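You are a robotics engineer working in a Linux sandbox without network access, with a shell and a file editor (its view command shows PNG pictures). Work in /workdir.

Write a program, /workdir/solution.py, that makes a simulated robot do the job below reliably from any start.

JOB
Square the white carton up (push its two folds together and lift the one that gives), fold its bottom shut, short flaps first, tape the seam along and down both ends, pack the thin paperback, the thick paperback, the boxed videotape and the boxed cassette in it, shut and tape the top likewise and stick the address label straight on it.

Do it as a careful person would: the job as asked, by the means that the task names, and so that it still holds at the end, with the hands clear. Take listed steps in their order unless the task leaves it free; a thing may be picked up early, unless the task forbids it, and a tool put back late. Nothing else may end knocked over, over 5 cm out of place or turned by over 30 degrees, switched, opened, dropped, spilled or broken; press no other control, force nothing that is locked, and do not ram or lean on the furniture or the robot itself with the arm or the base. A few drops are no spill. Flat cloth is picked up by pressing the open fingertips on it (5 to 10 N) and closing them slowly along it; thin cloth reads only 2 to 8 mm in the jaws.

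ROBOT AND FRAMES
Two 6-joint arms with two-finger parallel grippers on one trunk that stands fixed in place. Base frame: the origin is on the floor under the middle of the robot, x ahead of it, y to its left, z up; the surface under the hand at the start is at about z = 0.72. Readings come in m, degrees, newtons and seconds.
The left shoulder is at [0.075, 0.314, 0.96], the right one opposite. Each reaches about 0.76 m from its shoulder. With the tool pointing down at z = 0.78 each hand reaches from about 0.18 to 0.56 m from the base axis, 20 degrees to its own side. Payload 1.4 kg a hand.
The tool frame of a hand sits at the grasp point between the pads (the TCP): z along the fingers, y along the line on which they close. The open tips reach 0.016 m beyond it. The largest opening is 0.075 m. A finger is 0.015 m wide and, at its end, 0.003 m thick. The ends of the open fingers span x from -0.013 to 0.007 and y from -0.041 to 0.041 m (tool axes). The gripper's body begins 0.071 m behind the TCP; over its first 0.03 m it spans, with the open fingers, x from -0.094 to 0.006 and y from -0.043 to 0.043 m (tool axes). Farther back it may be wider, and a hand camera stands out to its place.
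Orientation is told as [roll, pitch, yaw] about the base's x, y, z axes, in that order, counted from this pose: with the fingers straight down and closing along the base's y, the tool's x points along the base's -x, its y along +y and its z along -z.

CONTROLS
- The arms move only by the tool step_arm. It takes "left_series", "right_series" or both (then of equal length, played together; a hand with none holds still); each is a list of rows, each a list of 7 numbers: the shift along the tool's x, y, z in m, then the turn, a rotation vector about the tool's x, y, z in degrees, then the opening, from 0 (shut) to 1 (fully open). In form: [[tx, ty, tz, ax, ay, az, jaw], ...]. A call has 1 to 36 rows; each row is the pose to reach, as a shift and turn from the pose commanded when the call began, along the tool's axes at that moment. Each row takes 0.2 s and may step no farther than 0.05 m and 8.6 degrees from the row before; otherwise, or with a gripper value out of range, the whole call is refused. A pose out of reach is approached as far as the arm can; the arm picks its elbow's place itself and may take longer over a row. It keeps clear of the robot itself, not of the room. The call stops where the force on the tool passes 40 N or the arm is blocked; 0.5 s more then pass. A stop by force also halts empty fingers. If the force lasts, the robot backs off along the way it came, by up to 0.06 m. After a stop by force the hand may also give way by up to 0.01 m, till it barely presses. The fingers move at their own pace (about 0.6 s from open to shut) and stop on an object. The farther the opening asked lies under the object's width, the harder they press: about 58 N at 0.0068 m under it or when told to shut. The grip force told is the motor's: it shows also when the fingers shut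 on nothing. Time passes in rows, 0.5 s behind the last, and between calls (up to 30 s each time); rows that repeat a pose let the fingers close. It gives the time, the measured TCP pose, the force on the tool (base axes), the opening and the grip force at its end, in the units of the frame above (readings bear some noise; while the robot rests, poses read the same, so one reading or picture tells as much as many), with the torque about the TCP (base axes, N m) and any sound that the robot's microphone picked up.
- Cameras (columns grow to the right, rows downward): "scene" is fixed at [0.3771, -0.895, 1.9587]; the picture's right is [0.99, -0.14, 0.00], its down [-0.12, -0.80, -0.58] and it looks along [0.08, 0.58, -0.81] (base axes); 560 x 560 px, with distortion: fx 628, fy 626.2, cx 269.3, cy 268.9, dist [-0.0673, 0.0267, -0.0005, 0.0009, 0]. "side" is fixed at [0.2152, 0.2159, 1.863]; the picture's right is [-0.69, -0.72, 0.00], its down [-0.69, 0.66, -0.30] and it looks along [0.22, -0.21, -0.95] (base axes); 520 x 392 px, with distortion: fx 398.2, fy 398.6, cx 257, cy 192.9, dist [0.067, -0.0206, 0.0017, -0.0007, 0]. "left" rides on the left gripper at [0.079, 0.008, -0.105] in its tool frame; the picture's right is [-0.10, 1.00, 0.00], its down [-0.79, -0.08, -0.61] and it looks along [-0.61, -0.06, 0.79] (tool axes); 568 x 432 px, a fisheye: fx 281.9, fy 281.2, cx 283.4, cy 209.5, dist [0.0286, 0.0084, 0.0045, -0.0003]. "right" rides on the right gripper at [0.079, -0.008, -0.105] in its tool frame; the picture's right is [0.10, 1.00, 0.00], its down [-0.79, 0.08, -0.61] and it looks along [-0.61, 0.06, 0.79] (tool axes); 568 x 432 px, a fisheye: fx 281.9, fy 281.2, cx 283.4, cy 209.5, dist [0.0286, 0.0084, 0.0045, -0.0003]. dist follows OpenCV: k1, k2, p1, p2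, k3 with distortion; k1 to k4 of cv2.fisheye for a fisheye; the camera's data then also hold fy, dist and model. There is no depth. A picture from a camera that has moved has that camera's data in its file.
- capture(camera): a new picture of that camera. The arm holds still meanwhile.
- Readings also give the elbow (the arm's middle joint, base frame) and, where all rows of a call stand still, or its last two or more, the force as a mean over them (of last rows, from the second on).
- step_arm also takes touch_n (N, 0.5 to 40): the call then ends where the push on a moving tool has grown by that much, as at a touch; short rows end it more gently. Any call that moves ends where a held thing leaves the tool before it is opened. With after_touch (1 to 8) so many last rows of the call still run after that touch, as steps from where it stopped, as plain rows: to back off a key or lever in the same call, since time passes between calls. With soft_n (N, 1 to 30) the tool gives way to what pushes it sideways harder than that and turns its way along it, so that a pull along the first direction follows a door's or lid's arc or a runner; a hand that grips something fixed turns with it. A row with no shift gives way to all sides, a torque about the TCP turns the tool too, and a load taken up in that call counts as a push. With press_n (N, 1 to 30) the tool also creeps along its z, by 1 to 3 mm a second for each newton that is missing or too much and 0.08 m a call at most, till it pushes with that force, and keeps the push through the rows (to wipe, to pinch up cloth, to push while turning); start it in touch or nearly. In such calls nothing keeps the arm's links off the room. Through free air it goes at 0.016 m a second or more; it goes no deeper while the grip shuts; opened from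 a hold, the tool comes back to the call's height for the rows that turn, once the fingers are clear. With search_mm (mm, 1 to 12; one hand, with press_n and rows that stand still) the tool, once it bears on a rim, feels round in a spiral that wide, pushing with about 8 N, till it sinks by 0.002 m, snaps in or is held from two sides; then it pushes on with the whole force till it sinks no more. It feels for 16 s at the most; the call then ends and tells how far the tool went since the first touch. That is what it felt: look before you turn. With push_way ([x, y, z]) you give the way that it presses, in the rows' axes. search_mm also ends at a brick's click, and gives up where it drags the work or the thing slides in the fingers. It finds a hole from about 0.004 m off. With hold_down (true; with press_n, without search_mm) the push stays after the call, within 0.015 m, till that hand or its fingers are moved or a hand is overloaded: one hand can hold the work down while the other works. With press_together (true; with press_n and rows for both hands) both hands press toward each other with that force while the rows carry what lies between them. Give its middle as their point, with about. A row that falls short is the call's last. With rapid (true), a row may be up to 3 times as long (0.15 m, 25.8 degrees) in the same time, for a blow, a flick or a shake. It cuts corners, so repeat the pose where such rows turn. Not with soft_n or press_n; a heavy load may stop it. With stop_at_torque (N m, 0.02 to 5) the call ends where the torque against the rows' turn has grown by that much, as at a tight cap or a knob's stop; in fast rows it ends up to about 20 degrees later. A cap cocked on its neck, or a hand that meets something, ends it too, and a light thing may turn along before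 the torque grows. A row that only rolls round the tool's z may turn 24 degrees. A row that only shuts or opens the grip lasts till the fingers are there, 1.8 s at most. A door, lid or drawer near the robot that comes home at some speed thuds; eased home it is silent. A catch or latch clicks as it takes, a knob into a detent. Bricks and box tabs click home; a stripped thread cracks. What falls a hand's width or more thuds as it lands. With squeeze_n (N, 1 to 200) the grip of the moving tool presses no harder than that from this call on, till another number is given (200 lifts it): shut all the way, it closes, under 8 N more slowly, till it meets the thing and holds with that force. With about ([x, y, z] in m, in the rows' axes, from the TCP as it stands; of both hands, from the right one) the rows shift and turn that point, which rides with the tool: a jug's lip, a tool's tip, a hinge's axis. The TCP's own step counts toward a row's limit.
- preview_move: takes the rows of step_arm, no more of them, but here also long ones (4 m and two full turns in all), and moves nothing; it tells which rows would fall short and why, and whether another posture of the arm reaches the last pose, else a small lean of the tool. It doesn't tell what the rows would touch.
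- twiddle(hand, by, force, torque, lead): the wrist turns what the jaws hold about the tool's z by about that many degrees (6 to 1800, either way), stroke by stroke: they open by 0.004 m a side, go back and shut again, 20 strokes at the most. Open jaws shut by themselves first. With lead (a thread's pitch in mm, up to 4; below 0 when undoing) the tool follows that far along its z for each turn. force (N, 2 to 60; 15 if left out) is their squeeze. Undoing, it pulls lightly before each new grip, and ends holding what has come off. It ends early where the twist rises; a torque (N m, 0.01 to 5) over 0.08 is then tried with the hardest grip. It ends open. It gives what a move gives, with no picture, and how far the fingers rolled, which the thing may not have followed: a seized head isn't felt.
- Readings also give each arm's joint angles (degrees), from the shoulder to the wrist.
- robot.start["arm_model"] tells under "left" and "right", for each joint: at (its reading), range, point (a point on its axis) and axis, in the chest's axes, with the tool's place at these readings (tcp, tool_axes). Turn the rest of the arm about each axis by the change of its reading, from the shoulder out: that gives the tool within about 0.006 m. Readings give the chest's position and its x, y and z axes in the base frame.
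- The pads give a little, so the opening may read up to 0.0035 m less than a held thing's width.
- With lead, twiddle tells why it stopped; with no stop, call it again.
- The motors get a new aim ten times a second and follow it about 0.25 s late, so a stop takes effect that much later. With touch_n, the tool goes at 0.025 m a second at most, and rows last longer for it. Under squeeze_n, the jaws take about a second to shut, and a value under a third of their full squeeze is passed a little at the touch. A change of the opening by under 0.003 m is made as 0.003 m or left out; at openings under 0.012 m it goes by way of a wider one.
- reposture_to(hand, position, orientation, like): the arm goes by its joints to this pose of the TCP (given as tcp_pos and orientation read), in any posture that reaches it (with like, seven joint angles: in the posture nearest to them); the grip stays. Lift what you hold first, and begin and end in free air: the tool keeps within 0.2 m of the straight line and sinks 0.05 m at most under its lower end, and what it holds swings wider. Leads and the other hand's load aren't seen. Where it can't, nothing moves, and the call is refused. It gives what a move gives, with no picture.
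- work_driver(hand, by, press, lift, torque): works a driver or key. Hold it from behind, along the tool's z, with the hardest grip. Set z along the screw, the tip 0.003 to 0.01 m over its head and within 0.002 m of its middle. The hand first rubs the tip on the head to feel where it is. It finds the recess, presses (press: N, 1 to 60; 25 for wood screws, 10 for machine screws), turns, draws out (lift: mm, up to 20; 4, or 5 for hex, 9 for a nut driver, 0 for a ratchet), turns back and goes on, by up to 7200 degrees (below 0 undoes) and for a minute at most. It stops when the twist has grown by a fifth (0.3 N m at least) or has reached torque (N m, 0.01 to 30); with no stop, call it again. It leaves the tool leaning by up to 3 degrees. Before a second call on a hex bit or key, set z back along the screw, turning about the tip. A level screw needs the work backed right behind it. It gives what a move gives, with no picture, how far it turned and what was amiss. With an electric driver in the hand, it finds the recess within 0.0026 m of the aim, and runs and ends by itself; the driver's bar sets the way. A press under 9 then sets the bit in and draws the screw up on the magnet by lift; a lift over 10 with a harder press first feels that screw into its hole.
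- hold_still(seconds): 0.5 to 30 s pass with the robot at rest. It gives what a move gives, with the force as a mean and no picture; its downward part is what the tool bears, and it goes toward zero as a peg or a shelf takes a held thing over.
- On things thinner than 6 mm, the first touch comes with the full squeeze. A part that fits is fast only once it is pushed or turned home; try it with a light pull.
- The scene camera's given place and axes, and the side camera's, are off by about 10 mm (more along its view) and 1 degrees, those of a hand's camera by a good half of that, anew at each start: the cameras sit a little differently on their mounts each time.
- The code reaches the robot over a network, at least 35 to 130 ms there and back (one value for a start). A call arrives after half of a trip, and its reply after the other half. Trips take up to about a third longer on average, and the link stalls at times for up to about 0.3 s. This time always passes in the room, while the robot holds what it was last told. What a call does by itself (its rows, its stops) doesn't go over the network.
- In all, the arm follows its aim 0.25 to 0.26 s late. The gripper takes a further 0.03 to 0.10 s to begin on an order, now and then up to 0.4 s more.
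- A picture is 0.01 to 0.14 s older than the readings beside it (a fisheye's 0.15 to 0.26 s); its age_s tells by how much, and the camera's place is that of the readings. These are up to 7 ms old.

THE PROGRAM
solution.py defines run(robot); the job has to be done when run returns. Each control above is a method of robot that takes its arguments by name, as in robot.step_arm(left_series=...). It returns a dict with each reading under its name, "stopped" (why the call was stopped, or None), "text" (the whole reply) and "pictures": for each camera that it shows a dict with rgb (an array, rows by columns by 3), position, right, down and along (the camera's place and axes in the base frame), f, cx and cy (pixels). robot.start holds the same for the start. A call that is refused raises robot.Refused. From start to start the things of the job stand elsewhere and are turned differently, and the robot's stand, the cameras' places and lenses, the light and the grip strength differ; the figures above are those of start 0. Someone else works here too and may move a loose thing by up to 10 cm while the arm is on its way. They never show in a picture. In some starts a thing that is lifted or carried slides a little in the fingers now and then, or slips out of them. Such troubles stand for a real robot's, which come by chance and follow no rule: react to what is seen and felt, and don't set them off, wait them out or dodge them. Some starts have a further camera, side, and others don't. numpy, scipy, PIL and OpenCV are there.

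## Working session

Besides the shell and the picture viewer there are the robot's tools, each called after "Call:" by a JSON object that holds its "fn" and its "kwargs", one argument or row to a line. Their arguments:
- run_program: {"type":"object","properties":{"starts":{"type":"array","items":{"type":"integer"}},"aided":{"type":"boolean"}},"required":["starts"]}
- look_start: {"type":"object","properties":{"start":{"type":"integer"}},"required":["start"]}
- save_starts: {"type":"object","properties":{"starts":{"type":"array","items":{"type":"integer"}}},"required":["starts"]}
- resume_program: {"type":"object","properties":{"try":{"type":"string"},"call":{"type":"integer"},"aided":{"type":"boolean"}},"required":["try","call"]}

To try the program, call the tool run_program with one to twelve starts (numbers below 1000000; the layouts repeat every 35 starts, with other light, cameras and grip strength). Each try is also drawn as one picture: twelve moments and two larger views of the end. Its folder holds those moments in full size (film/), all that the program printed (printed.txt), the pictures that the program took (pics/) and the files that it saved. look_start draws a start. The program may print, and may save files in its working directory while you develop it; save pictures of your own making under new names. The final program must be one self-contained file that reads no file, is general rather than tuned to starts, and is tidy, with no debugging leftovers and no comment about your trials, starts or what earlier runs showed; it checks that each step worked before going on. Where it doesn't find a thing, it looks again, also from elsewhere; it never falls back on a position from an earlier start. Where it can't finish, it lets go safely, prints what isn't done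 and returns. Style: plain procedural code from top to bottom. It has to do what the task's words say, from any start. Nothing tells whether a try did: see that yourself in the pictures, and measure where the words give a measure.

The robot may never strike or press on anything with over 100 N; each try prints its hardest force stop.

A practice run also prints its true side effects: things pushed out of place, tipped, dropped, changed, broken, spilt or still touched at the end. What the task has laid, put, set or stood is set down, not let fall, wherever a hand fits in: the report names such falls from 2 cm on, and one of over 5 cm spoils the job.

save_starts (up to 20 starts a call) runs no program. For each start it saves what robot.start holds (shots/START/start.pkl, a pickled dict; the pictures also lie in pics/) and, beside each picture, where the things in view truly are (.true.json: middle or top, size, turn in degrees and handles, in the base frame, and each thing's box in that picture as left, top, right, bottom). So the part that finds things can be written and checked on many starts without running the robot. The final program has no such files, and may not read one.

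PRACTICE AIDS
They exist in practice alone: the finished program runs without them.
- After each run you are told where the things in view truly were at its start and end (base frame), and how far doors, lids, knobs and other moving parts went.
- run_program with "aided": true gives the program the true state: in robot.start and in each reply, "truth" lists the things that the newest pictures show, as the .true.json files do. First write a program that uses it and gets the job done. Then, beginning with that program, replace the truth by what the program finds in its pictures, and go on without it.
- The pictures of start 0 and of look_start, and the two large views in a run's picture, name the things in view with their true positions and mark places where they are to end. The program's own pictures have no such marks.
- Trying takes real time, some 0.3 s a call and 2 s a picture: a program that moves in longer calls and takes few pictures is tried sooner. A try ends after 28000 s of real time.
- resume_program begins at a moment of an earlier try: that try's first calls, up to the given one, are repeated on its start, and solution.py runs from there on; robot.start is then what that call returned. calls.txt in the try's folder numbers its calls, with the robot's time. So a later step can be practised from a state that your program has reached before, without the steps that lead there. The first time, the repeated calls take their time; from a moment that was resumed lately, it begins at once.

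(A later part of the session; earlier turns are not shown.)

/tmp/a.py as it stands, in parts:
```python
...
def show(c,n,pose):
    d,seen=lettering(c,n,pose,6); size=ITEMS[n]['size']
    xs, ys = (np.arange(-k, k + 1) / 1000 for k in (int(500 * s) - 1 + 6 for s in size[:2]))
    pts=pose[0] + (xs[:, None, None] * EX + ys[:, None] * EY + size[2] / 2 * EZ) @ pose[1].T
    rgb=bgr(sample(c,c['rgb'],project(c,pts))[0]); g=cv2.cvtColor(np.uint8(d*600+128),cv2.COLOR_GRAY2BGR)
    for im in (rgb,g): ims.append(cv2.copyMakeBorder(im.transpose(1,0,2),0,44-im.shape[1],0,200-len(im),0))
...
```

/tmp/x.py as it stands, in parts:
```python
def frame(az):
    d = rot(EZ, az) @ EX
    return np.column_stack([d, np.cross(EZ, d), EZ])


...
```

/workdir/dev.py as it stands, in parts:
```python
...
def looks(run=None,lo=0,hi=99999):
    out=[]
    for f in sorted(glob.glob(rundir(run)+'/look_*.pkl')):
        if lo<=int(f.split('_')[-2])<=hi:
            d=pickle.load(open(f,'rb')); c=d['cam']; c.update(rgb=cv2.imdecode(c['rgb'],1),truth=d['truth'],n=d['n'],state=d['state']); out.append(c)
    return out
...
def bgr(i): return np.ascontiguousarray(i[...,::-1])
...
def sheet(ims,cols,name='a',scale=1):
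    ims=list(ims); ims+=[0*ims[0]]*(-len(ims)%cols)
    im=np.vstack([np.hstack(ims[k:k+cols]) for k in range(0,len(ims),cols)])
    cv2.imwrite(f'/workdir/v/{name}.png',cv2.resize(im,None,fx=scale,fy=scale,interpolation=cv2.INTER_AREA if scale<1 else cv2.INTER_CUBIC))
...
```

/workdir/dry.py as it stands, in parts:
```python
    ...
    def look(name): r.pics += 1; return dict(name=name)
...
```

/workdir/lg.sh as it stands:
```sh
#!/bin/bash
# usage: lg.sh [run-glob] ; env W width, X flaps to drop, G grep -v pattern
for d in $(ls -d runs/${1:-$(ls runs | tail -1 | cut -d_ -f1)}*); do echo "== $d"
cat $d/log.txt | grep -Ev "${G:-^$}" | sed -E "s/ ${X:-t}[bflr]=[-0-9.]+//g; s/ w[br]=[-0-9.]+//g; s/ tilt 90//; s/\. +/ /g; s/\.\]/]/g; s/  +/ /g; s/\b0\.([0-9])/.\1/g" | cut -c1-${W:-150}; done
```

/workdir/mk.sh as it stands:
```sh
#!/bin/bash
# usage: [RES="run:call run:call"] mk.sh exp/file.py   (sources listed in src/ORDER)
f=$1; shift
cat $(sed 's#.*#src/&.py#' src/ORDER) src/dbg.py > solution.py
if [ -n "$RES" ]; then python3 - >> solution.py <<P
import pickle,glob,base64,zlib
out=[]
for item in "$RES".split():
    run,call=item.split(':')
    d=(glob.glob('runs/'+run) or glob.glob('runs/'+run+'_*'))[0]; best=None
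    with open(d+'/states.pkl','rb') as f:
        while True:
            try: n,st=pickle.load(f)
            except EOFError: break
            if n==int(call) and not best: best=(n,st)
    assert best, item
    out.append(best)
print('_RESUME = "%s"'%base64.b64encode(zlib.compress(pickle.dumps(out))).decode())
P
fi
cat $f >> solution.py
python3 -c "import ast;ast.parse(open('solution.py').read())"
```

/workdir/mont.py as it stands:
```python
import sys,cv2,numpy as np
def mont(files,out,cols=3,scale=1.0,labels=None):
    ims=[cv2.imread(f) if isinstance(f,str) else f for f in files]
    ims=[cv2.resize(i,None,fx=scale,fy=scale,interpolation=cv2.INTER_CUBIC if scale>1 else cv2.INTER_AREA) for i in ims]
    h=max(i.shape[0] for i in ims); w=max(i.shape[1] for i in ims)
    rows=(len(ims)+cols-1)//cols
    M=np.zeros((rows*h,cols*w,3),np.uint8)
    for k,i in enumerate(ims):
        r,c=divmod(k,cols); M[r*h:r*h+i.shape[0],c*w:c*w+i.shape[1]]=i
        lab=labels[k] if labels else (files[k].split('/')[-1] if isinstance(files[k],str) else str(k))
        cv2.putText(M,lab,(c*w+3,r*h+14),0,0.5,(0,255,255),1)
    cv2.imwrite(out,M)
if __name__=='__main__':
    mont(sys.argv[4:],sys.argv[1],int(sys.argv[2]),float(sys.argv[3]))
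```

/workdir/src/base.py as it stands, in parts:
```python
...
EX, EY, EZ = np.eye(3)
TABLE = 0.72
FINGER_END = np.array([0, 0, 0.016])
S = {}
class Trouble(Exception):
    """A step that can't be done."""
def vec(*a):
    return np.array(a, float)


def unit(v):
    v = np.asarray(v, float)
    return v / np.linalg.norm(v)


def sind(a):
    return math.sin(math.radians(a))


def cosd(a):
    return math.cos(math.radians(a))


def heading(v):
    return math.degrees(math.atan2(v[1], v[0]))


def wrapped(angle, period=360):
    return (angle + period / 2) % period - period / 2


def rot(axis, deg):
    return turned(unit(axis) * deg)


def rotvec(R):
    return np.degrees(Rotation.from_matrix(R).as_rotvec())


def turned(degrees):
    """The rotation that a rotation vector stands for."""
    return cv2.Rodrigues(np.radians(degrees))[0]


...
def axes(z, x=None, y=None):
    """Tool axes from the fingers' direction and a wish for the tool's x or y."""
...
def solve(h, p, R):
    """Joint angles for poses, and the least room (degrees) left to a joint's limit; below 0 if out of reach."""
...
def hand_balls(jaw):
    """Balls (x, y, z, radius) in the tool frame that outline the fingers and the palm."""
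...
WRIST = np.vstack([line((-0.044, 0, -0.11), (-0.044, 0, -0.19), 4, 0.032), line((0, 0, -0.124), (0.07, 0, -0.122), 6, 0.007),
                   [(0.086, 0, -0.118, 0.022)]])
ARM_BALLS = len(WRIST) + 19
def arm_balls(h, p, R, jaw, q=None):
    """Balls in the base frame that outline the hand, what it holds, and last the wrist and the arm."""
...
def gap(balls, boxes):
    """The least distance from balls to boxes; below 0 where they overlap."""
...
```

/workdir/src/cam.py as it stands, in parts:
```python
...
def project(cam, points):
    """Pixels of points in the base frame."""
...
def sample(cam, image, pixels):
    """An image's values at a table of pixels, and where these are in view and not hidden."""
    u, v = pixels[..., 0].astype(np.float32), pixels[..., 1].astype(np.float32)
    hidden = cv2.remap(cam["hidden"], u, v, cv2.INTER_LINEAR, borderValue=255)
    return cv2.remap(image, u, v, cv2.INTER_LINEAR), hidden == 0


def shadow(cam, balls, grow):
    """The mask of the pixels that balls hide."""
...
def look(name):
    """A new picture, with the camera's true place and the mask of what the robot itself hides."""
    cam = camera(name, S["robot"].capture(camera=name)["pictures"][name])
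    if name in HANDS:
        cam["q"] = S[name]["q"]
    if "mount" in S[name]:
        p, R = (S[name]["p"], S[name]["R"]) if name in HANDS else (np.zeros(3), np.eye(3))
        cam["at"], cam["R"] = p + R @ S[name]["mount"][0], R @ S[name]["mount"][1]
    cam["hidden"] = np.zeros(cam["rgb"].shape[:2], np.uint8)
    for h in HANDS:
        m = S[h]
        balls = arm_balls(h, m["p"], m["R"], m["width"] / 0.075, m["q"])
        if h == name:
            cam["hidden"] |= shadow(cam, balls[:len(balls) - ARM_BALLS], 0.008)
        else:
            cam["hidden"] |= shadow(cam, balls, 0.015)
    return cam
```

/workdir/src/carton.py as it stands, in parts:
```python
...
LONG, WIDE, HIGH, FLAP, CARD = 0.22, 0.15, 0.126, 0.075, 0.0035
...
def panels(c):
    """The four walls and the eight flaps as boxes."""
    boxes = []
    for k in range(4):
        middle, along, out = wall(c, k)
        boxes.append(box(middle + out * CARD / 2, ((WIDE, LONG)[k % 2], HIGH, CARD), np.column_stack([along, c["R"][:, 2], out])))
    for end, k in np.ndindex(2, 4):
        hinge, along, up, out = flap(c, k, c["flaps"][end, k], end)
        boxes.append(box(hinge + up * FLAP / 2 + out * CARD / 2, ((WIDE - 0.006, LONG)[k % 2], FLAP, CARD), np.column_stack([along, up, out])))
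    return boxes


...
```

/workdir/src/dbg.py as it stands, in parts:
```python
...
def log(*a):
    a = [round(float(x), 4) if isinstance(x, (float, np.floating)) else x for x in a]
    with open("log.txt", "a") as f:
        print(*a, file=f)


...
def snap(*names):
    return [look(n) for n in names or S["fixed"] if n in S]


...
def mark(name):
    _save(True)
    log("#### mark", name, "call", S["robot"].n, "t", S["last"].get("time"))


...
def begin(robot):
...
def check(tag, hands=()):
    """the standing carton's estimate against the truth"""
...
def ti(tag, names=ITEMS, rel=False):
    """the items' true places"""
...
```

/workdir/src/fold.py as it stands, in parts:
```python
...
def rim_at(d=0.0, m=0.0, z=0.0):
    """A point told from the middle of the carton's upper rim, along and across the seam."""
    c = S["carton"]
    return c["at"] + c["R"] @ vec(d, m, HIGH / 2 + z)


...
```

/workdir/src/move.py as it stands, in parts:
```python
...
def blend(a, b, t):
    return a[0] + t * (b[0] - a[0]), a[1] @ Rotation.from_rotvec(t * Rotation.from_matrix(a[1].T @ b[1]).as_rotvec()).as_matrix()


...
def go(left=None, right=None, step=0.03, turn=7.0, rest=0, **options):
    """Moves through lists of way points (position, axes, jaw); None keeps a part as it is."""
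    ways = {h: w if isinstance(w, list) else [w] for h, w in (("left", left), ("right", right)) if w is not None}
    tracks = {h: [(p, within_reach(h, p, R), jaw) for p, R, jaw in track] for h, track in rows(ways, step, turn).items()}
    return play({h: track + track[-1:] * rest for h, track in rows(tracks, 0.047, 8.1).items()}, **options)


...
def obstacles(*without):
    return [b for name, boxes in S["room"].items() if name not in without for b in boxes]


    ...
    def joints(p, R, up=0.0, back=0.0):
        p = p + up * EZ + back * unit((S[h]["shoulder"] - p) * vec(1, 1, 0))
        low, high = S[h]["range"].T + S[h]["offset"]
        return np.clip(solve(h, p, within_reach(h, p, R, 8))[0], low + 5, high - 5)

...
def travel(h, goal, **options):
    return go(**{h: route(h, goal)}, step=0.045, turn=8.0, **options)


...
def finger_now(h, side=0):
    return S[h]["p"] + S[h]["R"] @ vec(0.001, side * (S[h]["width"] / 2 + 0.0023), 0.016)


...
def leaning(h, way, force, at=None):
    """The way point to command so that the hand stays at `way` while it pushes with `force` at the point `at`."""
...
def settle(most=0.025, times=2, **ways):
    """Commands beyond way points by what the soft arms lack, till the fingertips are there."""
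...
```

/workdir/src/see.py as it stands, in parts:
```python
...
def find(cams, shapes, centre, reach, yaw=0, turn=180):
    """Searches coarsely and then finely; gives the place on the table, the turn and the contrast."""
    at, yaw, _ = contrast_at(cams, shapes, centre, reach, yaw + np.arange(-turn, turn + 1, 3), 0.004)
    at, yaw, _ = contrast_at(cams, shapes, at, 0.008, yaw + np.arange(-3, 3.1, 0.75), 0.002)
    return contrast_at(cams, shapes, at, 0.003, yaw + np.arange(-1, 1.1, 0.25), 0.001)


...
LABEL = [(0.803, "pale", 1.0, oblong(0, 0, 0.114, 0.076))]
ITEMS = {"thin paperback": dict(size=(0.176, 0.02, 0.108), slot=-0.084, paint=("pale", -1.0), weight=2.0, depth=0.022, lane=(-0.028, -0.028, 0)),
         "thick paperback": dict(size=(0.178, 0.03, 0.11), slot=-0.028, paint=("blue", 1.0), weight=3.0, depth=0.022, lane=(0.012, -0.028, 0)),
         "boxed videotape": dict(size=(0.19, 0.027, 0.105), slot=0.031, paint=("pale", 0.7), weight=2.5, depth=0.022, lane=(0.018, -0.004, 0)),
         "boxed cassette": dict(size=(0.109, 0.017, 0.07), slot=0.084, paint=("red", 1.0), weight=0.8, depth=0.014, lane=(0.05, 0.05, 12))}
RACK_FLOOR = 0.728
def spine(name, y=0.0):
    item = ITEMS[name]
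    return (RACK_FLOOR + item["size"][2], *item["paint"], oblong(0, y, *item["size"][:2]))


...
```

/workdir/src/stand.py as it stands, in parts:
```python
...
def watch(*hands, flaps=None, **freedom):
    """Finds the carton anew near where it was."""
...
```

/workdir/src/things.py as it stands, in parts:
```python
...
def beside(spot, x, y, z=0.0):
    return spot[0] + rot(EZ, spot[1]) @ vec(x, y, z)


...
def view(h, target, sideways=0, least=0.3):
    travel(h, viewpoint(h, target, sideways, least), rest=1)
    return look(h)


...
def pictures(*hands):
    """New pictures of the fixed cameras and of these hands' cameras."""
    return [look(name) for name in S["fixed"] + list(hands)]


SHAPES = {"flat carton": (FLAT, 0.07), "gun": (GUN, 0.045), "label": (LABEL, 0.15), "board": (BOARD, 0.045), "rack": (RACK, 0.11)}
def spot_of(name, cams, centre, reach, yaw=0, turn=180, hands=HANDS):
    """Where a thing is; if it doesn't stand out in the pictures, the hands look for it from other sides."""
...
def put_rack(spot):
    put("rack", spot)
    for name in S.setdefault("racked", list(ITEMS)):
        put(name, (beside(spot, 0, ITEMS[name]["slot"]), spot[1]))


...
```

View /workdir/v/a.png

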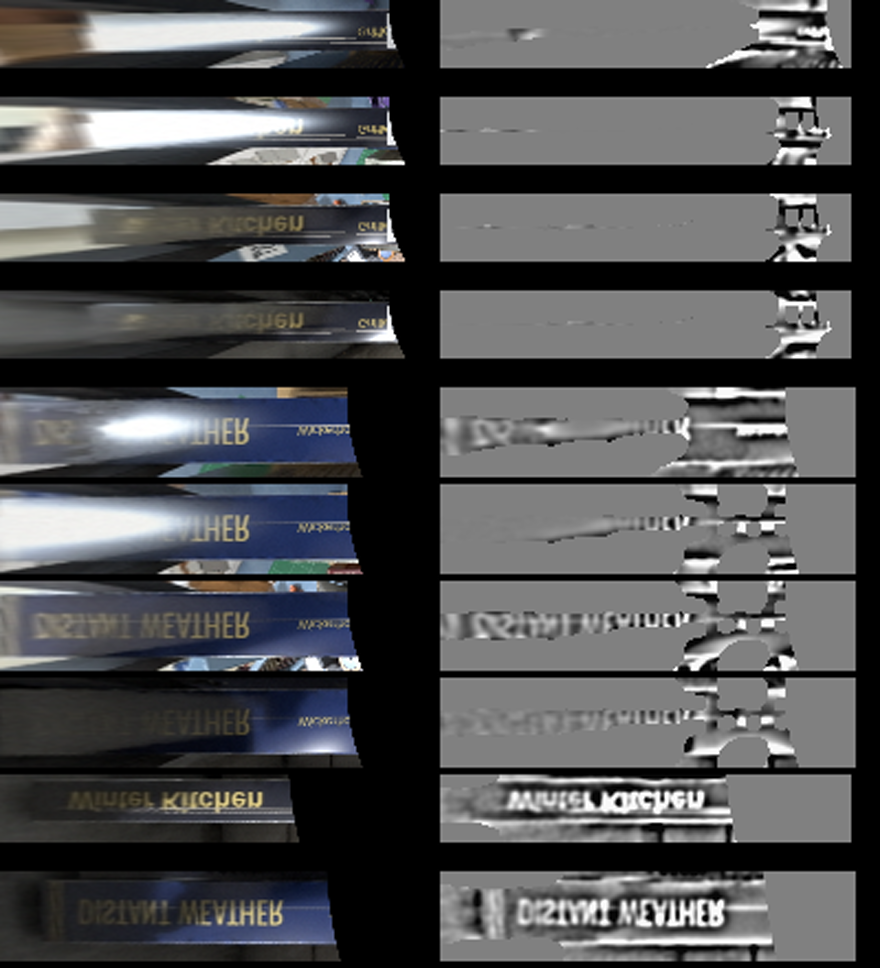

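```bash
cd /workdir && cat > src/pack.py <<'E'


# ---------------------------------------------------------------- taking items from the rack

def item_balls(name):
    """Points round both faces of an item, from its middle."""
    ring = np.array([(x, y, z) for x in (-1, -0.5, 0, 0.5, 1) for y in (-1, 1) for z in (-1, -0.33, 0.33, 1) if 1 in (abs(x), abs(z))])
    return ring * ITEMS[name]["size"] / 2


def item_grip(name, lean, from_end=0.03, depth=None):
    """The left hand's pose in an item's frame: on its spine, leaning toward its far end."""
    length, _, height = ITEMS[name]["size"]
    R = axes((-sind(lean), 0, -cosd(lean)), x=EX)
    return vec(from_end - length / 2, 0, height / 2 - (depth or ITEMS[name]["depth"])) - R @ FINGER_END, R


def holding(pose, grip, jaw=0.0):
    return pose[0] + pose[1] @ grip[0], pose[1] @ grip[1], jaw


def held_pose(grip):
    R = S["left"]["R"] @ grip[1].T
    return S["left"]["p"] - R @ grip[0], R


def raised(pose, lift):
    return pose[0] + lift * EZ, pose[1]


def in_rack(name, rack, side=0):
    item = ITEMS[name]
    return beside(rack, 0, item["slot"], RACK_FLOOR - TABLE + item["size"][2] / 2), rot(EZ, rack[1] + side)


def best_grip(name, racks, grips):
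    """The side and the grip that suit an item at these places of the rack, and the degrees of room that they leave the joints."""
    def room(side, grip):
        return min(solve("left", *holding(raised(in_rack(name, rack, side), z), grip)[:2])[1] for rack in racks for z in (0, 0.03))
    return max(((side, grip, min(10.0, float(room(side, grip)))) for grip in grips for side in (0, 180)), key=lambda choice: choice[2])


def packing_grip(name, rack):
    return best_grip(name, [rack], [item_grip(name, lean) for lean in (33, 36, 40)])


def see_rack():
    """Finds the rack anew by the items that are still in it, and learns the lettering on their spines."""
    SHAPES["rack"] = [spine(name, ITEMS[name]["slot"]) for name in S["racked"]], 0.04 * len(S["racked"])
    for _ in range(3):
        old = S["rack"]
        middle = np.mean([in_rack(name, old)[0] for name in S["racked"]], 0)
        cams = [view("left", middle + 0.05 * EZ, 0, 0.23)] + pictures()
        put_rack(spot_of("rack", cams, old[0], 0.12, old[1], 45, ["left"]))
        if np.linalg.norm(S["rack"][0] - old[0]) < 0.04:
            break
    if "spines" not in S:
        S["spines"] = {name: lettering(cams[0], name, in_rack(name, S["rack"]))[0] for name in ITEMS}


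def grip_item(name, side, grip):
    """Grips an item in the rack, and gives the hand's pose in its frame; None if the item isn't there."""
    thick, hand, (at, R) = ITEMS[name]["size"][1], S["left"], in_rack(name, S["rack"], side)
    jaw = (thick + 0.02) / 0.075
    travel("left", holding((at + R @ vec(0.015, 0, 0.065), R), grip, jaw), rest=1)
    pose, likeness = recognise(look("left"), name, [(at, R @ rot(EZ, turn)) for turn in np.arange(-9, 9.1, 1.5)], 18)
    log("   hover", name, np.round(1000 * (pose[0] - at) @ R), round(heading((R.T @ pose[1])[:, 0]), 1), likeness); ti("hover", [name]); log(np.round(1000 * pose[0]))
    if likeness < 0.4:
        return None
    go(left=[holding(raised(pose, z), grip, jaw) for z in (0.04, 0.005)], step=0.015, rest=1)
    settle(left=holding(pose, grip, jaw))
    go(left=(None, None, 0), rest=2, squeeze_n=200)
    log("   gripped", name, hand["width"], np.round(1000 * (pose[1].T @ (hand["p"] - pose[0]) - grip[0])), np.round(rotvec(pose[1].T @ hand["R"] @ grip[1].T)))
    if abs(hand["width"] - thick + 0.001) < 0.003:
        return (hand["p"] - pose[0]) @ pose[1] * vec(1, 0, 1), axes(hand["R"][:, 2] @ pose[1] * vec(1, 0, 1), x=EX)
    go(left=[(None, None, jaw)] * 2 + [holding(raised(pose, 0.07), grip, jaw)])
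    return None


def place_for_rack(names, home):
    """The place nearest to its own at which the rack offers these items to the left hand."""
    things = obstacles("table", "rack", *ITEMS)
    for size, turn, pull in sorted((abs(pull) / 0.05 + (turn / 20) ** 2, turn, pull) for turn in range(-20, 21, 5) for pull in np.arange(-12, 13) / 100):
        spot = beside(home, 0, pull), home[1] + turn
        corners = np.array([(*beside(spot, x, y, 0.02), 0) for x in (-0.1, 0, 0.1) for y in (-0.1, 0, 0.1)])
        if all(packing_grip(name, spot)[2] > (7 if size else 3) for name in names) and (size == 0 or gap(corners, things) > 0.01):
            return spot
    return home


def move_rack(to):
    """Drags the rack by the videotape."""
    name, start = "boxed videotape", S["rack"]
    side, grip, _ = best_grip(name, [start, to], [item_grip(name, lean, 0.095, 0.033) for lean in (15, 25, 5, 35, -5)])
    grip = grip_item(name, side, grip)
    if grip:
        first, last = held_pose(grip), in_rack(name, to, side)
        across = last[1][:, 1] * ((last[0] - first[0]) @ last[1][:, 1])
        force, twist, n = 5 * across / max(np.linalg.norm(across), 0.01), 0.0, 2 + int(np.linalg.norm(across) / 0.015)
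        for k in range(1, n + 4):
            at, R = blend(first, last, min(1.0, k / n))
            go(left=leaning("left", holding((at + 0.005 * EZ, rot(EZ, twist) @ R), grip), force, at - 0.04 * EZ), step=0.008, turn=3, rest=1)
            now = held_pose(grip)
            lack, lag = (at - now[0]) @ R[:, 1], rotvec(R @ now[1].T)[2]
            force, twist = R[:, 1] * np.clip(force @ R[:, 1] + 200 * lack, -16, 16), np.clip(twist + 0.7 * lag, -14, 14)
            log("   drag", np.round(1000 * (at - now[0]) @ R), np.round(rotvec(R @ now[1].T) @ R), np.round(force, 1), twist, S["left"]["width"])
            if k >= n and abs(lack) < 0.004 and abs(lag) < 3:
                break
        pose = vec(*now[0][:2], first[0][2]), rot(EZ, heading(now[1][:, 0]))
        go(left=[holding(pose, grip, jaw) for jaw in (0, 0, 0.62, 0.62, 0.62)] + [holding(raised(pose, 0.07), grip, 0.62)], step=0.015)
        put_rack(to)
    see_rack()
    ti("moved"); log(S["rack"], to)


def offer(names):
    """Brings the rack to where these items can be taken, as near to its own place as can be."""
    see_rack()
    for _ in range(3):
        if not S.get("rack moved"):
            S["rack's place"] = S["rack"]
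        to = place_for_rack(names, S["rack's place"])
        near = np.linalg.norm(to[0] - S["rack"][0]) < 0.025 and abs(wrapped(to[1] - S["rack"][1])) < 12
        if near and all(packing_grip(name, S["rack"])[2] > 3 for name in names):
            return
        S["rack moved"] = True
        move_rack(to)


def in_hand(name, grip):
    """The grip as the hand's camera shows it."""
    cam, (at, R), tip = look("left"), held_pose(grip), finger_now("left")
    cam["hidden"][:] = 0
    same = recognise(cam, name, [(at, R)], 2)[1]
    poses = [(tip + R @ (rot(EY, pitch) @ ((at - tip) @ R) + z * EZ), R @ rot(EY, pitch)) for pitch in range(-10, 25, 2) for z in np.arange(-6, 3) / 500]
    pose, likeness = recognise(cam, name, poses, 6)
    log("   in hand", same, likeness, np.round(1000 * (pose[0] - at) @ R), np.round(rotvec(R.T @ pose[1])))
    return grip


# ---------------------------------------------------------------- packing

OVER_FLAPS = HIGH + FLAP + 0.014


def in_carton(name, d, m, lift, pitch=0.0, tilt=0.0):
    """An item's pose with its lowest corner that far over the carton's floor."""
    R = rot(EX, tilt) @ rot(EY, pitch)
    return rim_at(d, m, CARD - HIGH + lift + np.abs(R[2]) @ ITEMS[name]["size"] / 2), S["carton"]["R"] @ R


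def lead(grip, poses, step=0.015):
    """Leads the held item through poses; what it then lacks is added to later poses."""
    shift, turn = S["trim"]
    reply = go(left=[holding((at + shift, turned(turn) @ R), grip) for at, R in poses], step=step, turn=5, rest=1)
    at, R = held_pose(grip)
    S["trim"] = np.clip(shift + 0.7 * (poses[-1][0] - at), -0.015, 0.015), np.clip(turn + 0.7 * rotvec(poses[-1][1] @ R.T), -5, 5)
    Rc = S["carton"]["R"]
    log("   L", S["robot"].n, "want", np.round(1000 * (poses[-1][0] - rim_at(0, 0, CARD - HIGH)) @ Rc), "err", np.round(1000 * (at - poses[-1][0]) @ Rc), np.round(rotvec(R @ poses[-1][1].T) @ Rc, 1), "F", np.round(S["left"]["force"] @ Rc), "w", S["left"]["width"])
    return reply


def take_item(name):
    """Lifts an item out of the rack, and gives the hand's pose in its frame."""
    hand = S["left"]
    for _ in range(4):
        grip = grip_item(name, *packing_grip(name, S["rack"])[:2])
        if grip:
            break
        see_rack()
    else:
        raise Trouble(f"the {name} is not gripped")
    in_hand(name, grip)
    points, pose = (item_balls(name) - grip[0]) @ grip[1], held_pose(grip)
    hand.update(load=[np.c_[points, np.zeros(len(points))]], weight=(ITEMS[name]["weight"], -grip[0] @ grip[1]))
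    del S["room"][name]
    S["racked"].remove(name)
    back = unit((hand["shoulder"] - pose[0]) * vec(1, 1, 0)) @ pose[1][:, 0] * pose[1][:, 0]
    go(left=[holding(raised(pose, 0.04), grip), holding((pose[0] + 0.15 * EZ + 0.05 * back, pose[1]), grip)], step=0.02, rest=1)
    show("lifted", ["left"])
    return in_hand(name, grip)


def pack(name):
    """Stands an item in the carton beside the others, and shoves them up to the far wall with it."""
    (length, thick, _), (first, last, tilt) = ITEMS[name]["size"], ITEMS[name]["lane"]
    grip = take_item(name)
    watch("right"); check("before"); ti("lifted", [name]); log(np.round(1000 * held_pose(grip)[0]))
    camera = (grip[0] + grip[1] @ WRIST[-1, :3])[0] + WRIST[-1, 3]
    d, pitch = (length / 2 - camera) / 2, 47 - heading(-grip[1][::-2, 2])

    def at(m, *lifts):
        return [in_carton(name, np.interp(z, (0.09, OVER_FLAPS), (d, d / 2)), m, z, np.interp(z, (0.06, OVER_FLAPS), (0, pitch)), tilt) for z in lifts]
    travel("left", holding(at(first, OVER_FLAPS)[0], grip), rest=1)
    in_hand(name, grip); snap(); ti("over", [name], 1); mark("over")
    S["trim"] = np.zeros(3), np.zeros(3)
    for lifts in ([OVER_FLAPS], (0.16, 0.12), (0.09, 0.06), [0.008]):
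        lead(grip, at(first, *lifts))
    if last != first:
        lead(grip, at(last, 0.006), 0.006)
    snap("left"); snap(); ti("low", [n for n in ITEMS if n not in S["racked"]], 1)
    lead(grip, at(last, -0.002), 0.006)
    S["left"].update(load=[], weight=None)
    (p, R), jaw = S["left"]["aim"], (thick + 0.01) / 0.075
    go(left=[(p, R, 0)] + [(p, R, jaw)] * 3)
    go(left=[holding(pose, grip, jaw) for pose in at(last, 0.03, 0.06)], step=0.015, rest=1)
    cam = look("left"); snap(); ti("off", [n for n in ITEMS if n not in S["racked"]], 1); check("after")
    for n in ITEMS:
        if n not in S["racked"]:
            middle, R = in_carton(n, 0, 0, 0)
            pose, likeness = recognise(cam, n, [(middle, R @ rot(EZ, turn)) for turn in np.arange(-8, 8.1, 2)], 65)
            log("      inside", n, np.round(1000 * (pose[0] - rim_at()) @ R), round(heading((R.T @ pose[1])[:, 0])), likeness)
    go(left=[holding(pose, grip, jaw) for pose in at(last / 2, 0.11, 0.16)])


def pack_all():
    names = list(ITEMS)
    for pair in (names[:2], names[2:]):
        offer(pair)
        for name in pair:
            pack(name)
            mark(name)
    S["packed"] = True
E
python3 - <<'E'
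s=open('/workdir/src/cam.py').read()
s=s.replace('''        balls = arm_balls(h, m["p"], m["R"], m["width"] / 0.075, m["q"])
        if h == name:
            cam["hidden"] |= shadow(cam, balls[:len(balls) - ARM_BALLS], 0.008)''','''        balls = arm_balls(h, m["p"], m["R"], m["width"] / 0.075, m["q"])
        if h == name:
            cam["hidden"] |= shadow(cam, balls[:len(hand_balls(1.0))], 0.008)''')
open('/workdir/src/cam.py','w').write(s)
E
grep -n ARM_BALLS src/*.py
cat > exp/t1.py <<'E'


def run(robot):
    robot = begin(robot)
    S["packed"] = True
    S.setdefault("racked", list(ITEMS))
    pack_all()
E
cat > dry_extra.py <<'E'
recognise = lambda cam, name, poses, reach: (poses[len(poses) // 2], 0.8)
lettering = lambda *a: (0, 0)
in_hand = lambda name, grip: grip
E
RES="074_start9:261" ./mk.sh exp/t1.py && V=1 python3 dry.py | grep -Ev "   L |inside|^\[|hover|   l p"
```

```text
src/base.py:177:ARM_BALLS = len(WRIST) + 19
   gripped boxed videotape 0.025 [-0.  0.  0.] [-0. -0. -0.]
   drag [  1. -32.  -3.] [-7. -0. -1.] [0.8 1.1 0. ] -0.6679190568263308 0.003
   drag [ 1.  9. -6.] [ 2. -0.  1.] [-0.2 -0.3 -0. ] -0.02499701565998802 0.003
   drag [-0. -2. -5.] [-0.  0. -0.] [0.1 0.1 0. ] -0.03508378281516045 0.003
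(array([0.5657, 0.3491, 0.72  ]), 148.25) (array([0.5657, 0.3491, 0.72  ]), 148.25)
   gripped thin paperback 0.018000000000000002 [-0.  0.  0.] [ 0. -0. -0.]
#### mark over call 277 t 467.1
#### mark thin paperback call 285 t 479.1
   gripped thick paperback 0.027999999999999997 [-0.  0.  0.] [-0. -0. -0.]
#### mark over call 291 t 492.5
#### mark thick paperback call 300 t 507.2
   gripped boxed videotape 0.025 [-0.  0.  0.] [-0. -0. -0.]
#### mark over call 307 t 521.9
#### mark boxed videotape call 316 t 536.0
   gripped boxed cassette 0.015000000000000001 [-0.  0.  0.] [-0. -0. -0.]
#### mark over call 322 t 548.8
#### mark boxed cassette call 330 t 561.0
   grip_item:1614<move_rack:1637<offer:1669<pack_all:1761 l room 29 boxed videotape -13
   move_rack:1644<offer:1669<pack_all:1761 l room 33 boxed videotape -9
   move_rack:1652<offer:1669<pack_all:1761 l room 25 boxed videotape -13
   grip_item:1614<take_item:1709<pack:1729<pack_all:1763 l room 67 boxed cassette -8
   take_item:1721<pack:1729<pack_all:1763 l room 48 rack -2
dry 0: calls 69 pictures 58 sim 561s cpu 1s done ['found', 'square', 'stood', 'short', 'long', 'gun', 'taped', 'laid', 'turned']
```

```bash
cd /workdir && python3 - <<'E'
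s=open('/workdir/src/pack.py').read()
s=s.replace('(first, last, tilt) = ITEMS','(first, last, low, tilt) = ITEMS')
s=s.replace('''    for lifts in ([OVER_FLAPS], (0.16, 0.12), (0.09, 0.06), [0.008]):
        lead(grip, at(first, *lifts))
    if last != first:
        lead(grip, at(last, 0.006), 0.006)
''','''    for lifts in ([OVER_FLAPS], (0.16, 0.12), (0.09, 0.06), [low]):
        lead(grip, at(first, *lifts))
    lead(grip, at(last, low, 0.006), 0.006)
''')
open('/workdir/src/pack.py','w').write(s)
s=open('/workdir/src/see.py').read()
s=s.replace("lane=(-0.028, -0.028, 0)","lane=(-0.02, -0.03, 0.008, 0)").replace("lane=(0.012, -0.028, 0)","lane=(0.012, -0.03, 0.008, 0)").replace("lane=(0.018, -0.004, 0)","lane=(0.018, -0.005, 0.008, 0)").replace("lane=(0.05, 0.05, 12)","lane=(0.04, 0.054, 0.04, 12)")
open('/workdir/src/see.py','w').write(s)
s=open('/workdir/src/base.py').read()
s=s.replace("ARM_BALLS = len(WRIST) + 19\n","")
open('/workdir/src/base.py','w').write(s)
E
RES="074_start9:261" ./mk.sh exp/t1.py && python3 dry.py | tail -1
```

```text
dry 0: calls 71 pictures 58 sim 564s cpu 2s done ['found', 'square', 'stood', 'short', 'long', 'gun', 'taped', 'laid', 'turned']
```

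Call:
{"fn": "resume_program", "kwargs": {
  "try": "074_start9",
  "call": 261,
  "aided": true
}}

```text
start 9: the program crashed; ended at 481 s after 41 calls; force stops 0; side effects: none; picture: runs/077_start9/film.png
truly, at the start (base frame, m): white carton middle [0.495, 0.045, 0.722], turned -90.0 degrees; thin paperback middle [0.639, 0.417, 0.782], turned -132.0 degrees; white carton inside top [0.437, 0.045, 0.798], turned -90.0 degrees; thick paperback middle [0.601, 0.375, 0.783], turned -132.0 degrees; boxed videotape middle [0.561, 0.331, 0.78], turned -132.0 degrees; boxed cassette middle [0.525, 0.292, 0.763], turned -132.0 degrees; address label middle [0.445, -0.448, 0.803], turned -90.0 degrees; white carton back bottom flap middle [0.393, -0.105, 0.731], turned to 0.0 degrees (shut 90.0, open 0.0); white carton front bottom flap middle [0.393, 0.045, 0.722], turned to 0.0 degrees (shut 90.0, open 0.0); white carton left bottom flap middle [0.397, 0.08, 0.728], turned to 0.0 degrees (shut 90.0, open 0.0); white carton back wall middle [0.494, -0.105, 0.731], turned to 178.0 degrees (shut 90.0, open 0.0); white carton left wall middle [0.495, 0.08, 0.728], turned to 2.0 degrees (shut 90.0, open 0.0); white carton back top flap middle [0.596, -0.105, 0.731], turned to 0.0 degrees (shut 90.0, open 0.0); white carton front top flap middle [0.596, 0.045, 0.722], turned to 0.0 degrees (shut 90.0, open 0.0); white carton left top flap middle [0.592, 0.08, 0.728], turned to 0.0 degrees (shut 90.0, open 0.0); blue tape gun middle [0.508, -0.306, 0.757], turned 2.0 degrees
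truly, at the end (base frame, m): white carton middle [0.512, 0.014, 0.785], turned -52.0 degrees; thin paperback middle [0.617, 0.404, 0.782], turned -125.0 degrees; white carton inside top [0.452, -0.033, 0.728], turned -52.0 degrees; thick paperback middle [0.585, 0.358, 0.783], turned -125.0 degrees; boxed videotape middle [0.551, 0.308, 0.78], turned -125.0 degrees; boxed cassette middle [0.521, 0.265, 0.763], turned -125.0 degrees; address label middle [0.445, -0.448, 0.803], turned -90.0 degrees; order rack middle [0.569, 0.334, 0.735], turned -124.0 degrees; white carton back top flap middle [0.391, -0.08, 0.886], turned to 0.0 degrees (shut 90.0, open 0.0); white carton back wall middle [0.391, -0.08, 0.785], turned to 90.2 degrees (shut 90.0, open 0.0); white carton right top flap middle [0.52, -0.122, 0.882], turned to -0.0 degrees (shut 90.0, open 0.0); blue tape gun middle [0.36, -0.312, 0.757], turned 48.0 degrees; white carton left top flap middle [0.383, 0.056, 0.882], turned to -0.3 degrees (shut 90.0, open 0.0); white carton front top flap middle [0.512, 0.014, 0.886], turned to 1.1 degrees (shut 90.0, open 0.0); white carton right wall middle [0.52, -0.122, 0.785], turned to 89.8 degrees (shut 90.0, open 0.0); white carton back bottom flap middle [0.421, -0.057, 0.722], turned to 90.2 degrees (shut 90.0, open 0.0)
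truly, parts that move: white carton back bottom flap turns from 90 (shut) to 0 (open) degrees: 0 at the start, 0 to 90.2 on the way, 90.2 at the end; white carton front bottom flap turns from 90 (shut) to 0 (open) degrees: 0 at the start, 0 to 0 on the way, 0 at the end; white carton left bottom flap turns from 90 (shut) to 0 (open) degrees: 0 at the start, 0 to 89.9 on the way, 89.9 at the end; white carton back wall turns from 90 (shut) to 0 (open) degrees: 178 at the start, 90.2 to 178 on the way, 90.2 at the end; white carton left wall turns from 90 (shut) to 0 (open) degrees: 2 at the start, 2 to 89.8 on the way, 89.8 at the end; white carton back top flap turns from 90 (shut) to 0 (open) degrees: 0 at the start, 0 to 0 on the way, 0 at the end; white carton front top flap turns from 90 (shut) to 0 (open) degrees: 0 at the start, 0 to 1.1 on the way, 1.1 at the end; white carton left top flap turns from 90 (shut) to 0 (open) degrees: 0 at the start, -0.3 to 0 on the way, -0.3 at the end
Traceback (most recent call last):
  File "solution.py", line 1966, in run
    pack_all()
    ~~~~~~~~^^
  File "solution.py", line 1761, in pack_all
    pack(name)
    ~~~~^^^^^^
  File "solution.py", line 1728, in pack
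    grip = take_item(name)
  File "solution.py", line 1713, in take_item
    raise Trouble(f"the {name} is not gripped")
<run_path>.Trouble: the thin paperback is not gripped
```

```bash
cd /workdir && W=170 G="^ *l p=|^\[lifted" ./lg.sh
```

```text
== runs/077_start9
 find rack [.577 .362] 138.0 .46
 hover boxed videotape [-2 -4 0] .0 .4977
 I hover n=267: [558 339 780] y-132.0 t90
[560 341 780]
 gripped boxed videotape .0267 [-2 -1 -1] [ 1 -0 -0]
 drag [-1 5 -0] [1 0 3] [-3.8 -4.7 0 ] 2.033 .0267
 drag [ 4 2 -1] [ 0 -0 1] [-3.7 -5.2 0 ] 2.8763 .0267
 drag [ 3 -2 1] [-0 -0 1] [-3.2 -5 -0 ] 3.5121 .0267
 find rack [.563 .344] 148.0 .42
 I moved n=278: [613 413 782] y-125.0 t90 [582 366 783] y-125.0 t90 [548 316 780] y-125.0 t90 [519 272 763] y-125.0 t90
(array([.5626, .3441, .72 ]), 148.0) (array([.5636, .3471, .72 ]), 148.0)
 hover thin paperback [-17 16 0] -3.0 .3929
 I hover n=280: [613 413 782] y-125.0 t90
[613 393 782]
 find rack [.562 .342] 147.8 .36
 hover thin paperback [14 9 0] 3.0 .3584
 I hover n=286: [613 413 782] y-125.0 t90
[590 413 782]
 find rack [.564 .343] 148.0 .37
 hover thin paperback [-17 15 0] -3.0 .3938
 I hover n=292: [613 413 782] y-125.0 t90
[615 393 782]
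 find rack [.563 .343] 148.0 .38
 hover thin paperback [-17 16 0] -3.0 .3955
 I hover n=298: [613 413 782] y-125.0 t90
[613 392 782]
 find rack [.562 .343] 147.8 .36
```

```bash
cd /workdir && rm -f v/a.png; cat > /tmp/a.py <<'E'
exec(open('/workdir/dev.py').read())
L={c['n']:c for c in looks('077') if c['name']=='left'}; print(list(L))
def mine(p): R,t=S['frame']; return np.r_[R@np.array(p[:2])+t,p[2]]
ims=[]
def show(c,n,pose):
    d,seen=lettering(c,n,pose,6); size=ITEMS[n]['size']
    xs, ys = (np.arange(-k, k + 1) / 1000 for k in (int(500 * s) - 1 + 6 for s in size[:2]))
    pts=pose[0] + (xs[:, None, None] * EX + ys[:, None] * EY + size[2] / 2 * EZ) @ pose[1].T
    rgb=bgr(sample(c,c['rgb'],project(c,pts))[0]); g=cv2.cvtColor(np.uint8(d*600+128),cv2.COLOR_GRAY2BGR)
    for im in (rgb,g): ims.append(cv2.copyMakeBorder(im.transpose(1,0,2),0,44-im.shape[1],0,204-len(im),0))
ks=list(L)
c=L[ks[0]]; S.update(L[ks[1]]['state']); print(c['at']-S['rack'][0])
for n in ITEMS: show(c,n,in_rack(n,S['rack']))
show(L[ks[1]],'boxed videotape',in_rack('boxed videotape',S['rack']))
S.update(L[ks[3]]['state']); show(L[ks[3]],'thin paperback',in_rack('thin paperback',S['rack']))
sheet(ims,2,scale=2.2); a=cv2.imread('v/a.png')
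b=np.hstack([bgr(L[ks[0]]['rgb']),bgr(L[ks[3]]['rgb'])]); b=cv2.resize(b,(a.shape[1],b.shape[0]*a.shape[1]//b.shape[1]))
cv2.imwrite('v/a.png',np.vstack([a,b]))
E
python3 /tmp/a.py
```

```text
[263, 267, 276, 280, 282, 286, 288, 292, 294, 298, 300]
[-0.1473 -0.0162  0.2761]
```

View /workdir/v/a.png

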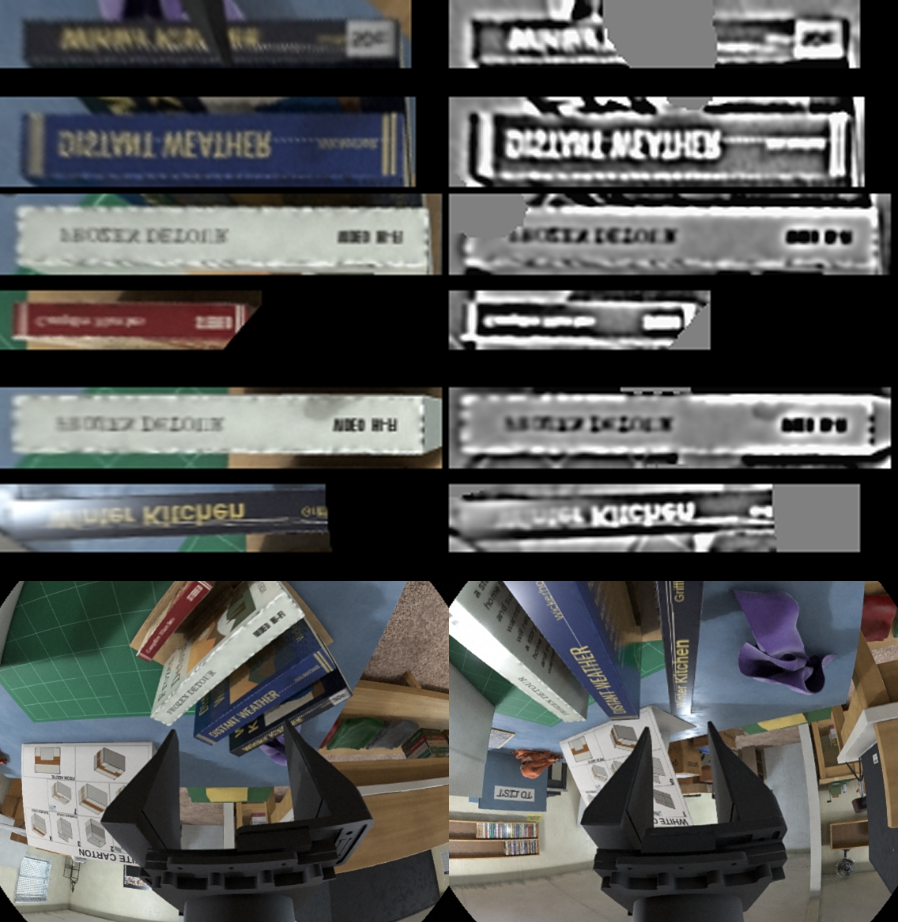

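```bash
cd /workdir && python3 - <<'E'
s=open('/workdir/src/pack.py').read()
s=s.replace('''    if "spines" not in S:
        S["spines"] = {name: lettering(cams[0], name, in_rack(name, S["rack"]))[0] for name in ITEMS}
''','')
s=s.replace(', and learns the lettering on their spines."""','."""').replace("middle + 0.05 * EZ, 0, 0.23","middle + 0.03 * EZ, 0, 0.28")
a=s.index('def grip_item'); b=s.index('    go(left=[holding(raised(pose, z), grip, jaw) for z in (0.04, 0.005)]')
s=s[:a]+'''def grip_item(name, side, grip, wary=True):
    """Grips an item in the rack, and gives the hand's pose in its frame; None if the item isn't there."""
    thick, hand, rack, pose = ITEMS[name]["size"][1], S["left"], S["rack"], in_rack(name, S["rack"], side)
    jaw = (thick + 0.02) / 0.075
    travel("left", holding((pose[0] + pose[1] @ vec(0.02, 0, 0.07), pose[1]), grip, jaw), rest=1)
    cams = pictures("left")
    at, yaw, contrast = find(cams, SHAPES["rack"][0], rack[0], 0.12, rack[1], 30)
    log("   hover", name, np.round(1000 * (at - rack[0]) @ pose[1]), yaw - rack[1], contrast); ti("hover", [name]); log(np.round(1000 * pose[0]))
    if wary and (np.linalg.norm(at - rack[0]) > 0.012 or abs(yaw - rack[1]) > 7):
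        return None
    S.setdefault("spines", {})[name] = lettering(cams[-1], name, pose)[0]
'''+s[b:]
s=s.replace('''    for _ in range(4):
        grip = grip_item(name, *packing_grip(name, S["rack"])[:2])''','''    for k in range(4):
        grip = grip_item(name, *packing_grip(name, S["rack"])[:2], k == 0)''')
s=s.replace("def move_rack(to):","def move_rack(to, wary):").replace("grip = grip_item(name, side, grip)\n","grip = grip_item(name, side, grip, wary)\n").replace("    for _ in range(3):\n        if not S.get(\"rack moved\")","    for k in range(4):\n        if not S.get(\"rack moved\")")
s=s.replace('''        S["rack moved"] = True
        move_rack(to)''','''        move_rack(to, k == 0)''').replace('''        put_rack(to)
''','''        put_rack(to)
        S["rack moved"] = True
''')
open('/workdir/src/pack.py','w').write(s)
E
echo 'find = lambda cams, shapes, centre, reach, yaw=0, turn=0: (centre, yaw, 0.5)' >> dry_extra.py
RES="077_start9:278" ./mk.sh exp/t1.py && python3 dry.py | tail -3
```

```text
   grip_item:1613<take_item:1708<pack:1728<pack_all:1761 l room 68 boxed cassette -8
   take_item:1720<pack:1728<pack_all:1761 l room 48 rack -2
dry 0: calls 62 pictures 62 sim 568s cpu 1s done ['found', 'square', 'stood', 'short', 'long', 'gun', 'taped', 'laid', 'turned']
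```

Call:
{"fn": "resume_program", "kwargs": {
  "try": "077_start9",
  "call": 278,
  "aided": true
}}

```text
start 9: the program ran to its end; ended at 627 s after 167 calls; force stops 0; side effects: none; picture: runs/078_start9/film.png
truly, at the start (base frame, m): white carton middle [0.495, 0.045, 0.722], turned -90.0 degrees; thin paperback middle [0.639, 0.417, 0.782], turned -132.0 degrees; white carton inside top [0.437, 0.045, 0.798], turned -90.0 degrees; thick paperback middle [0.601, 0.375, 0.783], turned -132.0 degrees; boxed videotape middle [0.561, 0.331, 0.78], turned -132.0 degrees; boxed cassette middle [0.525, 0.292, 0.763], turned -132.0 degrees; address label middle [0.445, -0.448, 0.803], turned -90.0 degrees; white carton back bottom flap middle [0.393, -0.105, 0.731], turned to 0.0 degrees (shut 90.0, open 0.0); white carton front bottom flap middle [0.393, 0.045, 0.722], turned to 0.0 degrees (shut 90.0, open 0.0); white carton left bottom flap middle [0.397, 0.08, 0.728], turned to 0.0 degrees (shut 90.0, open 0.0); white carton back wall middle [0.494, -0.105, 0.731], turned to 178.0 degrees (shut 90.0, open 0.0); white carton left wall middle [0.495, 0.08, 0.728], turned to 2.0 degrees (shut 90.0, open 0.0); white carton back top flap middle [0.596, -0.105, 0.731], turned to 0.0 degrees (shut 90.0, open 0.0); white carton front top flap middle [0.596, 0.045, 0.722], turned to 0.0 degrees (shut 90.0, open 0.0); white carton left top flap middle [0.592, 0.08, 0.728], turned to 0.0 degrees (shut 90.0, open 0.0); blue tape gun middle [0.508, -0.306, 0.757], turned 2.0 degrees
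truly, at the end (base frame, m): white carton middle [0.516, 0.015, 0.785], turned -51.0 degrees; thin paperback middle [0.51, -0.016, 0.781], turned -61.0 degrees; thick paperback middle [0.487, -0.027, 0.782], turned -64.0 degrees; boxed videotape middle [0.463, -0.046, 0.78], turned -65.0 degrees; boxed cassette middle [0.44, -0.116, 0.762], turned -53.0 degrees; address label middle [0.445, -0.448, 0.803], turned -90.0 degrees; white carton back top flap middle [0.395, -0.082, 0.886], turned to -1.5 degrees (shut 90.0, open 0.0); white carton right top flap middle [0.526, -0.121, 0.882], turned to -1.4 degrees (shut 90.0, open 0.0); white carton front top flap middle [0.515, 0.014, 0.886], turned to 1.1 degrees (shut 90.0, open 0.0); white carton left top flap middle [0.386, 0.054, 0.882], turned to -0.3 degrees (shut 90.0, open 0.0); white carton back wall middle [0.396, -0.081, 0.785], turned to 90.2 degrees (shut 90.0, open 0.0); white carton right wall middle [0.525, -0.121, 0.785], turned to 89.8 degrees (shut 90.0, open 0.0); white carton left wall middle [0.386, 0.054, 0.785], turned to 89.8 degrees (shut 90.0, open 0.0); white carton right bottom flap middle [0.502, -0.091, 0.725], turned to 89.7 degrees (shut 90.0, open 0.0); white carton back bottom flap middle [0.426, -0.057, 0.722], turned to 90.0 degrees (shut 90.0, open 0.0); white carton left bottom flap middle [0.41, 0.024, 0.725], turned to 89.7 degrees (shut 90.0, open 0.0)
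truly, parts that move: white carton back bottom flap turns from 90 (shut) to 0 (open) degrees: 0 at the start, 0 to 90.2 on the way, 90 at the end; white carton front bottom flap turns from 90 (shut) to 0 (open) degrees: 0 at the start, 0 to 90.2 on the way, 90.1 at the end; white carton left bottom flap turns from 90 (shut) to 0 (open) degrees: 0 at the start, 0 to 89.9 on the way, 89.7 at the end; white carton back wall turns from 90 (shut) to 0 (open) degrees: 178 at the start, 90.2 to 178 on the way, 90.2 at the end; white carton left wall turns from 90 (shut) to 0 (open) degrees: 2 at the start, 2 to 89.8 on the way, 89.8 at the end; white carton back top flap turns from 90 (shut) to 0 (open) degrees: 0 at the start, -1.8 to 0 on the way, -1.5 at the end; white carton front top flap turns from 90 (shut) to 0 (open) degrees: 0 at the start, 0 to 1.1 on the way, 1.1 at the end; white carton left top flap turns from 90 (shut) to 0 (open) degrees: 0 at the start, -0.3 to 0 on the way, -0.3 at the end
```

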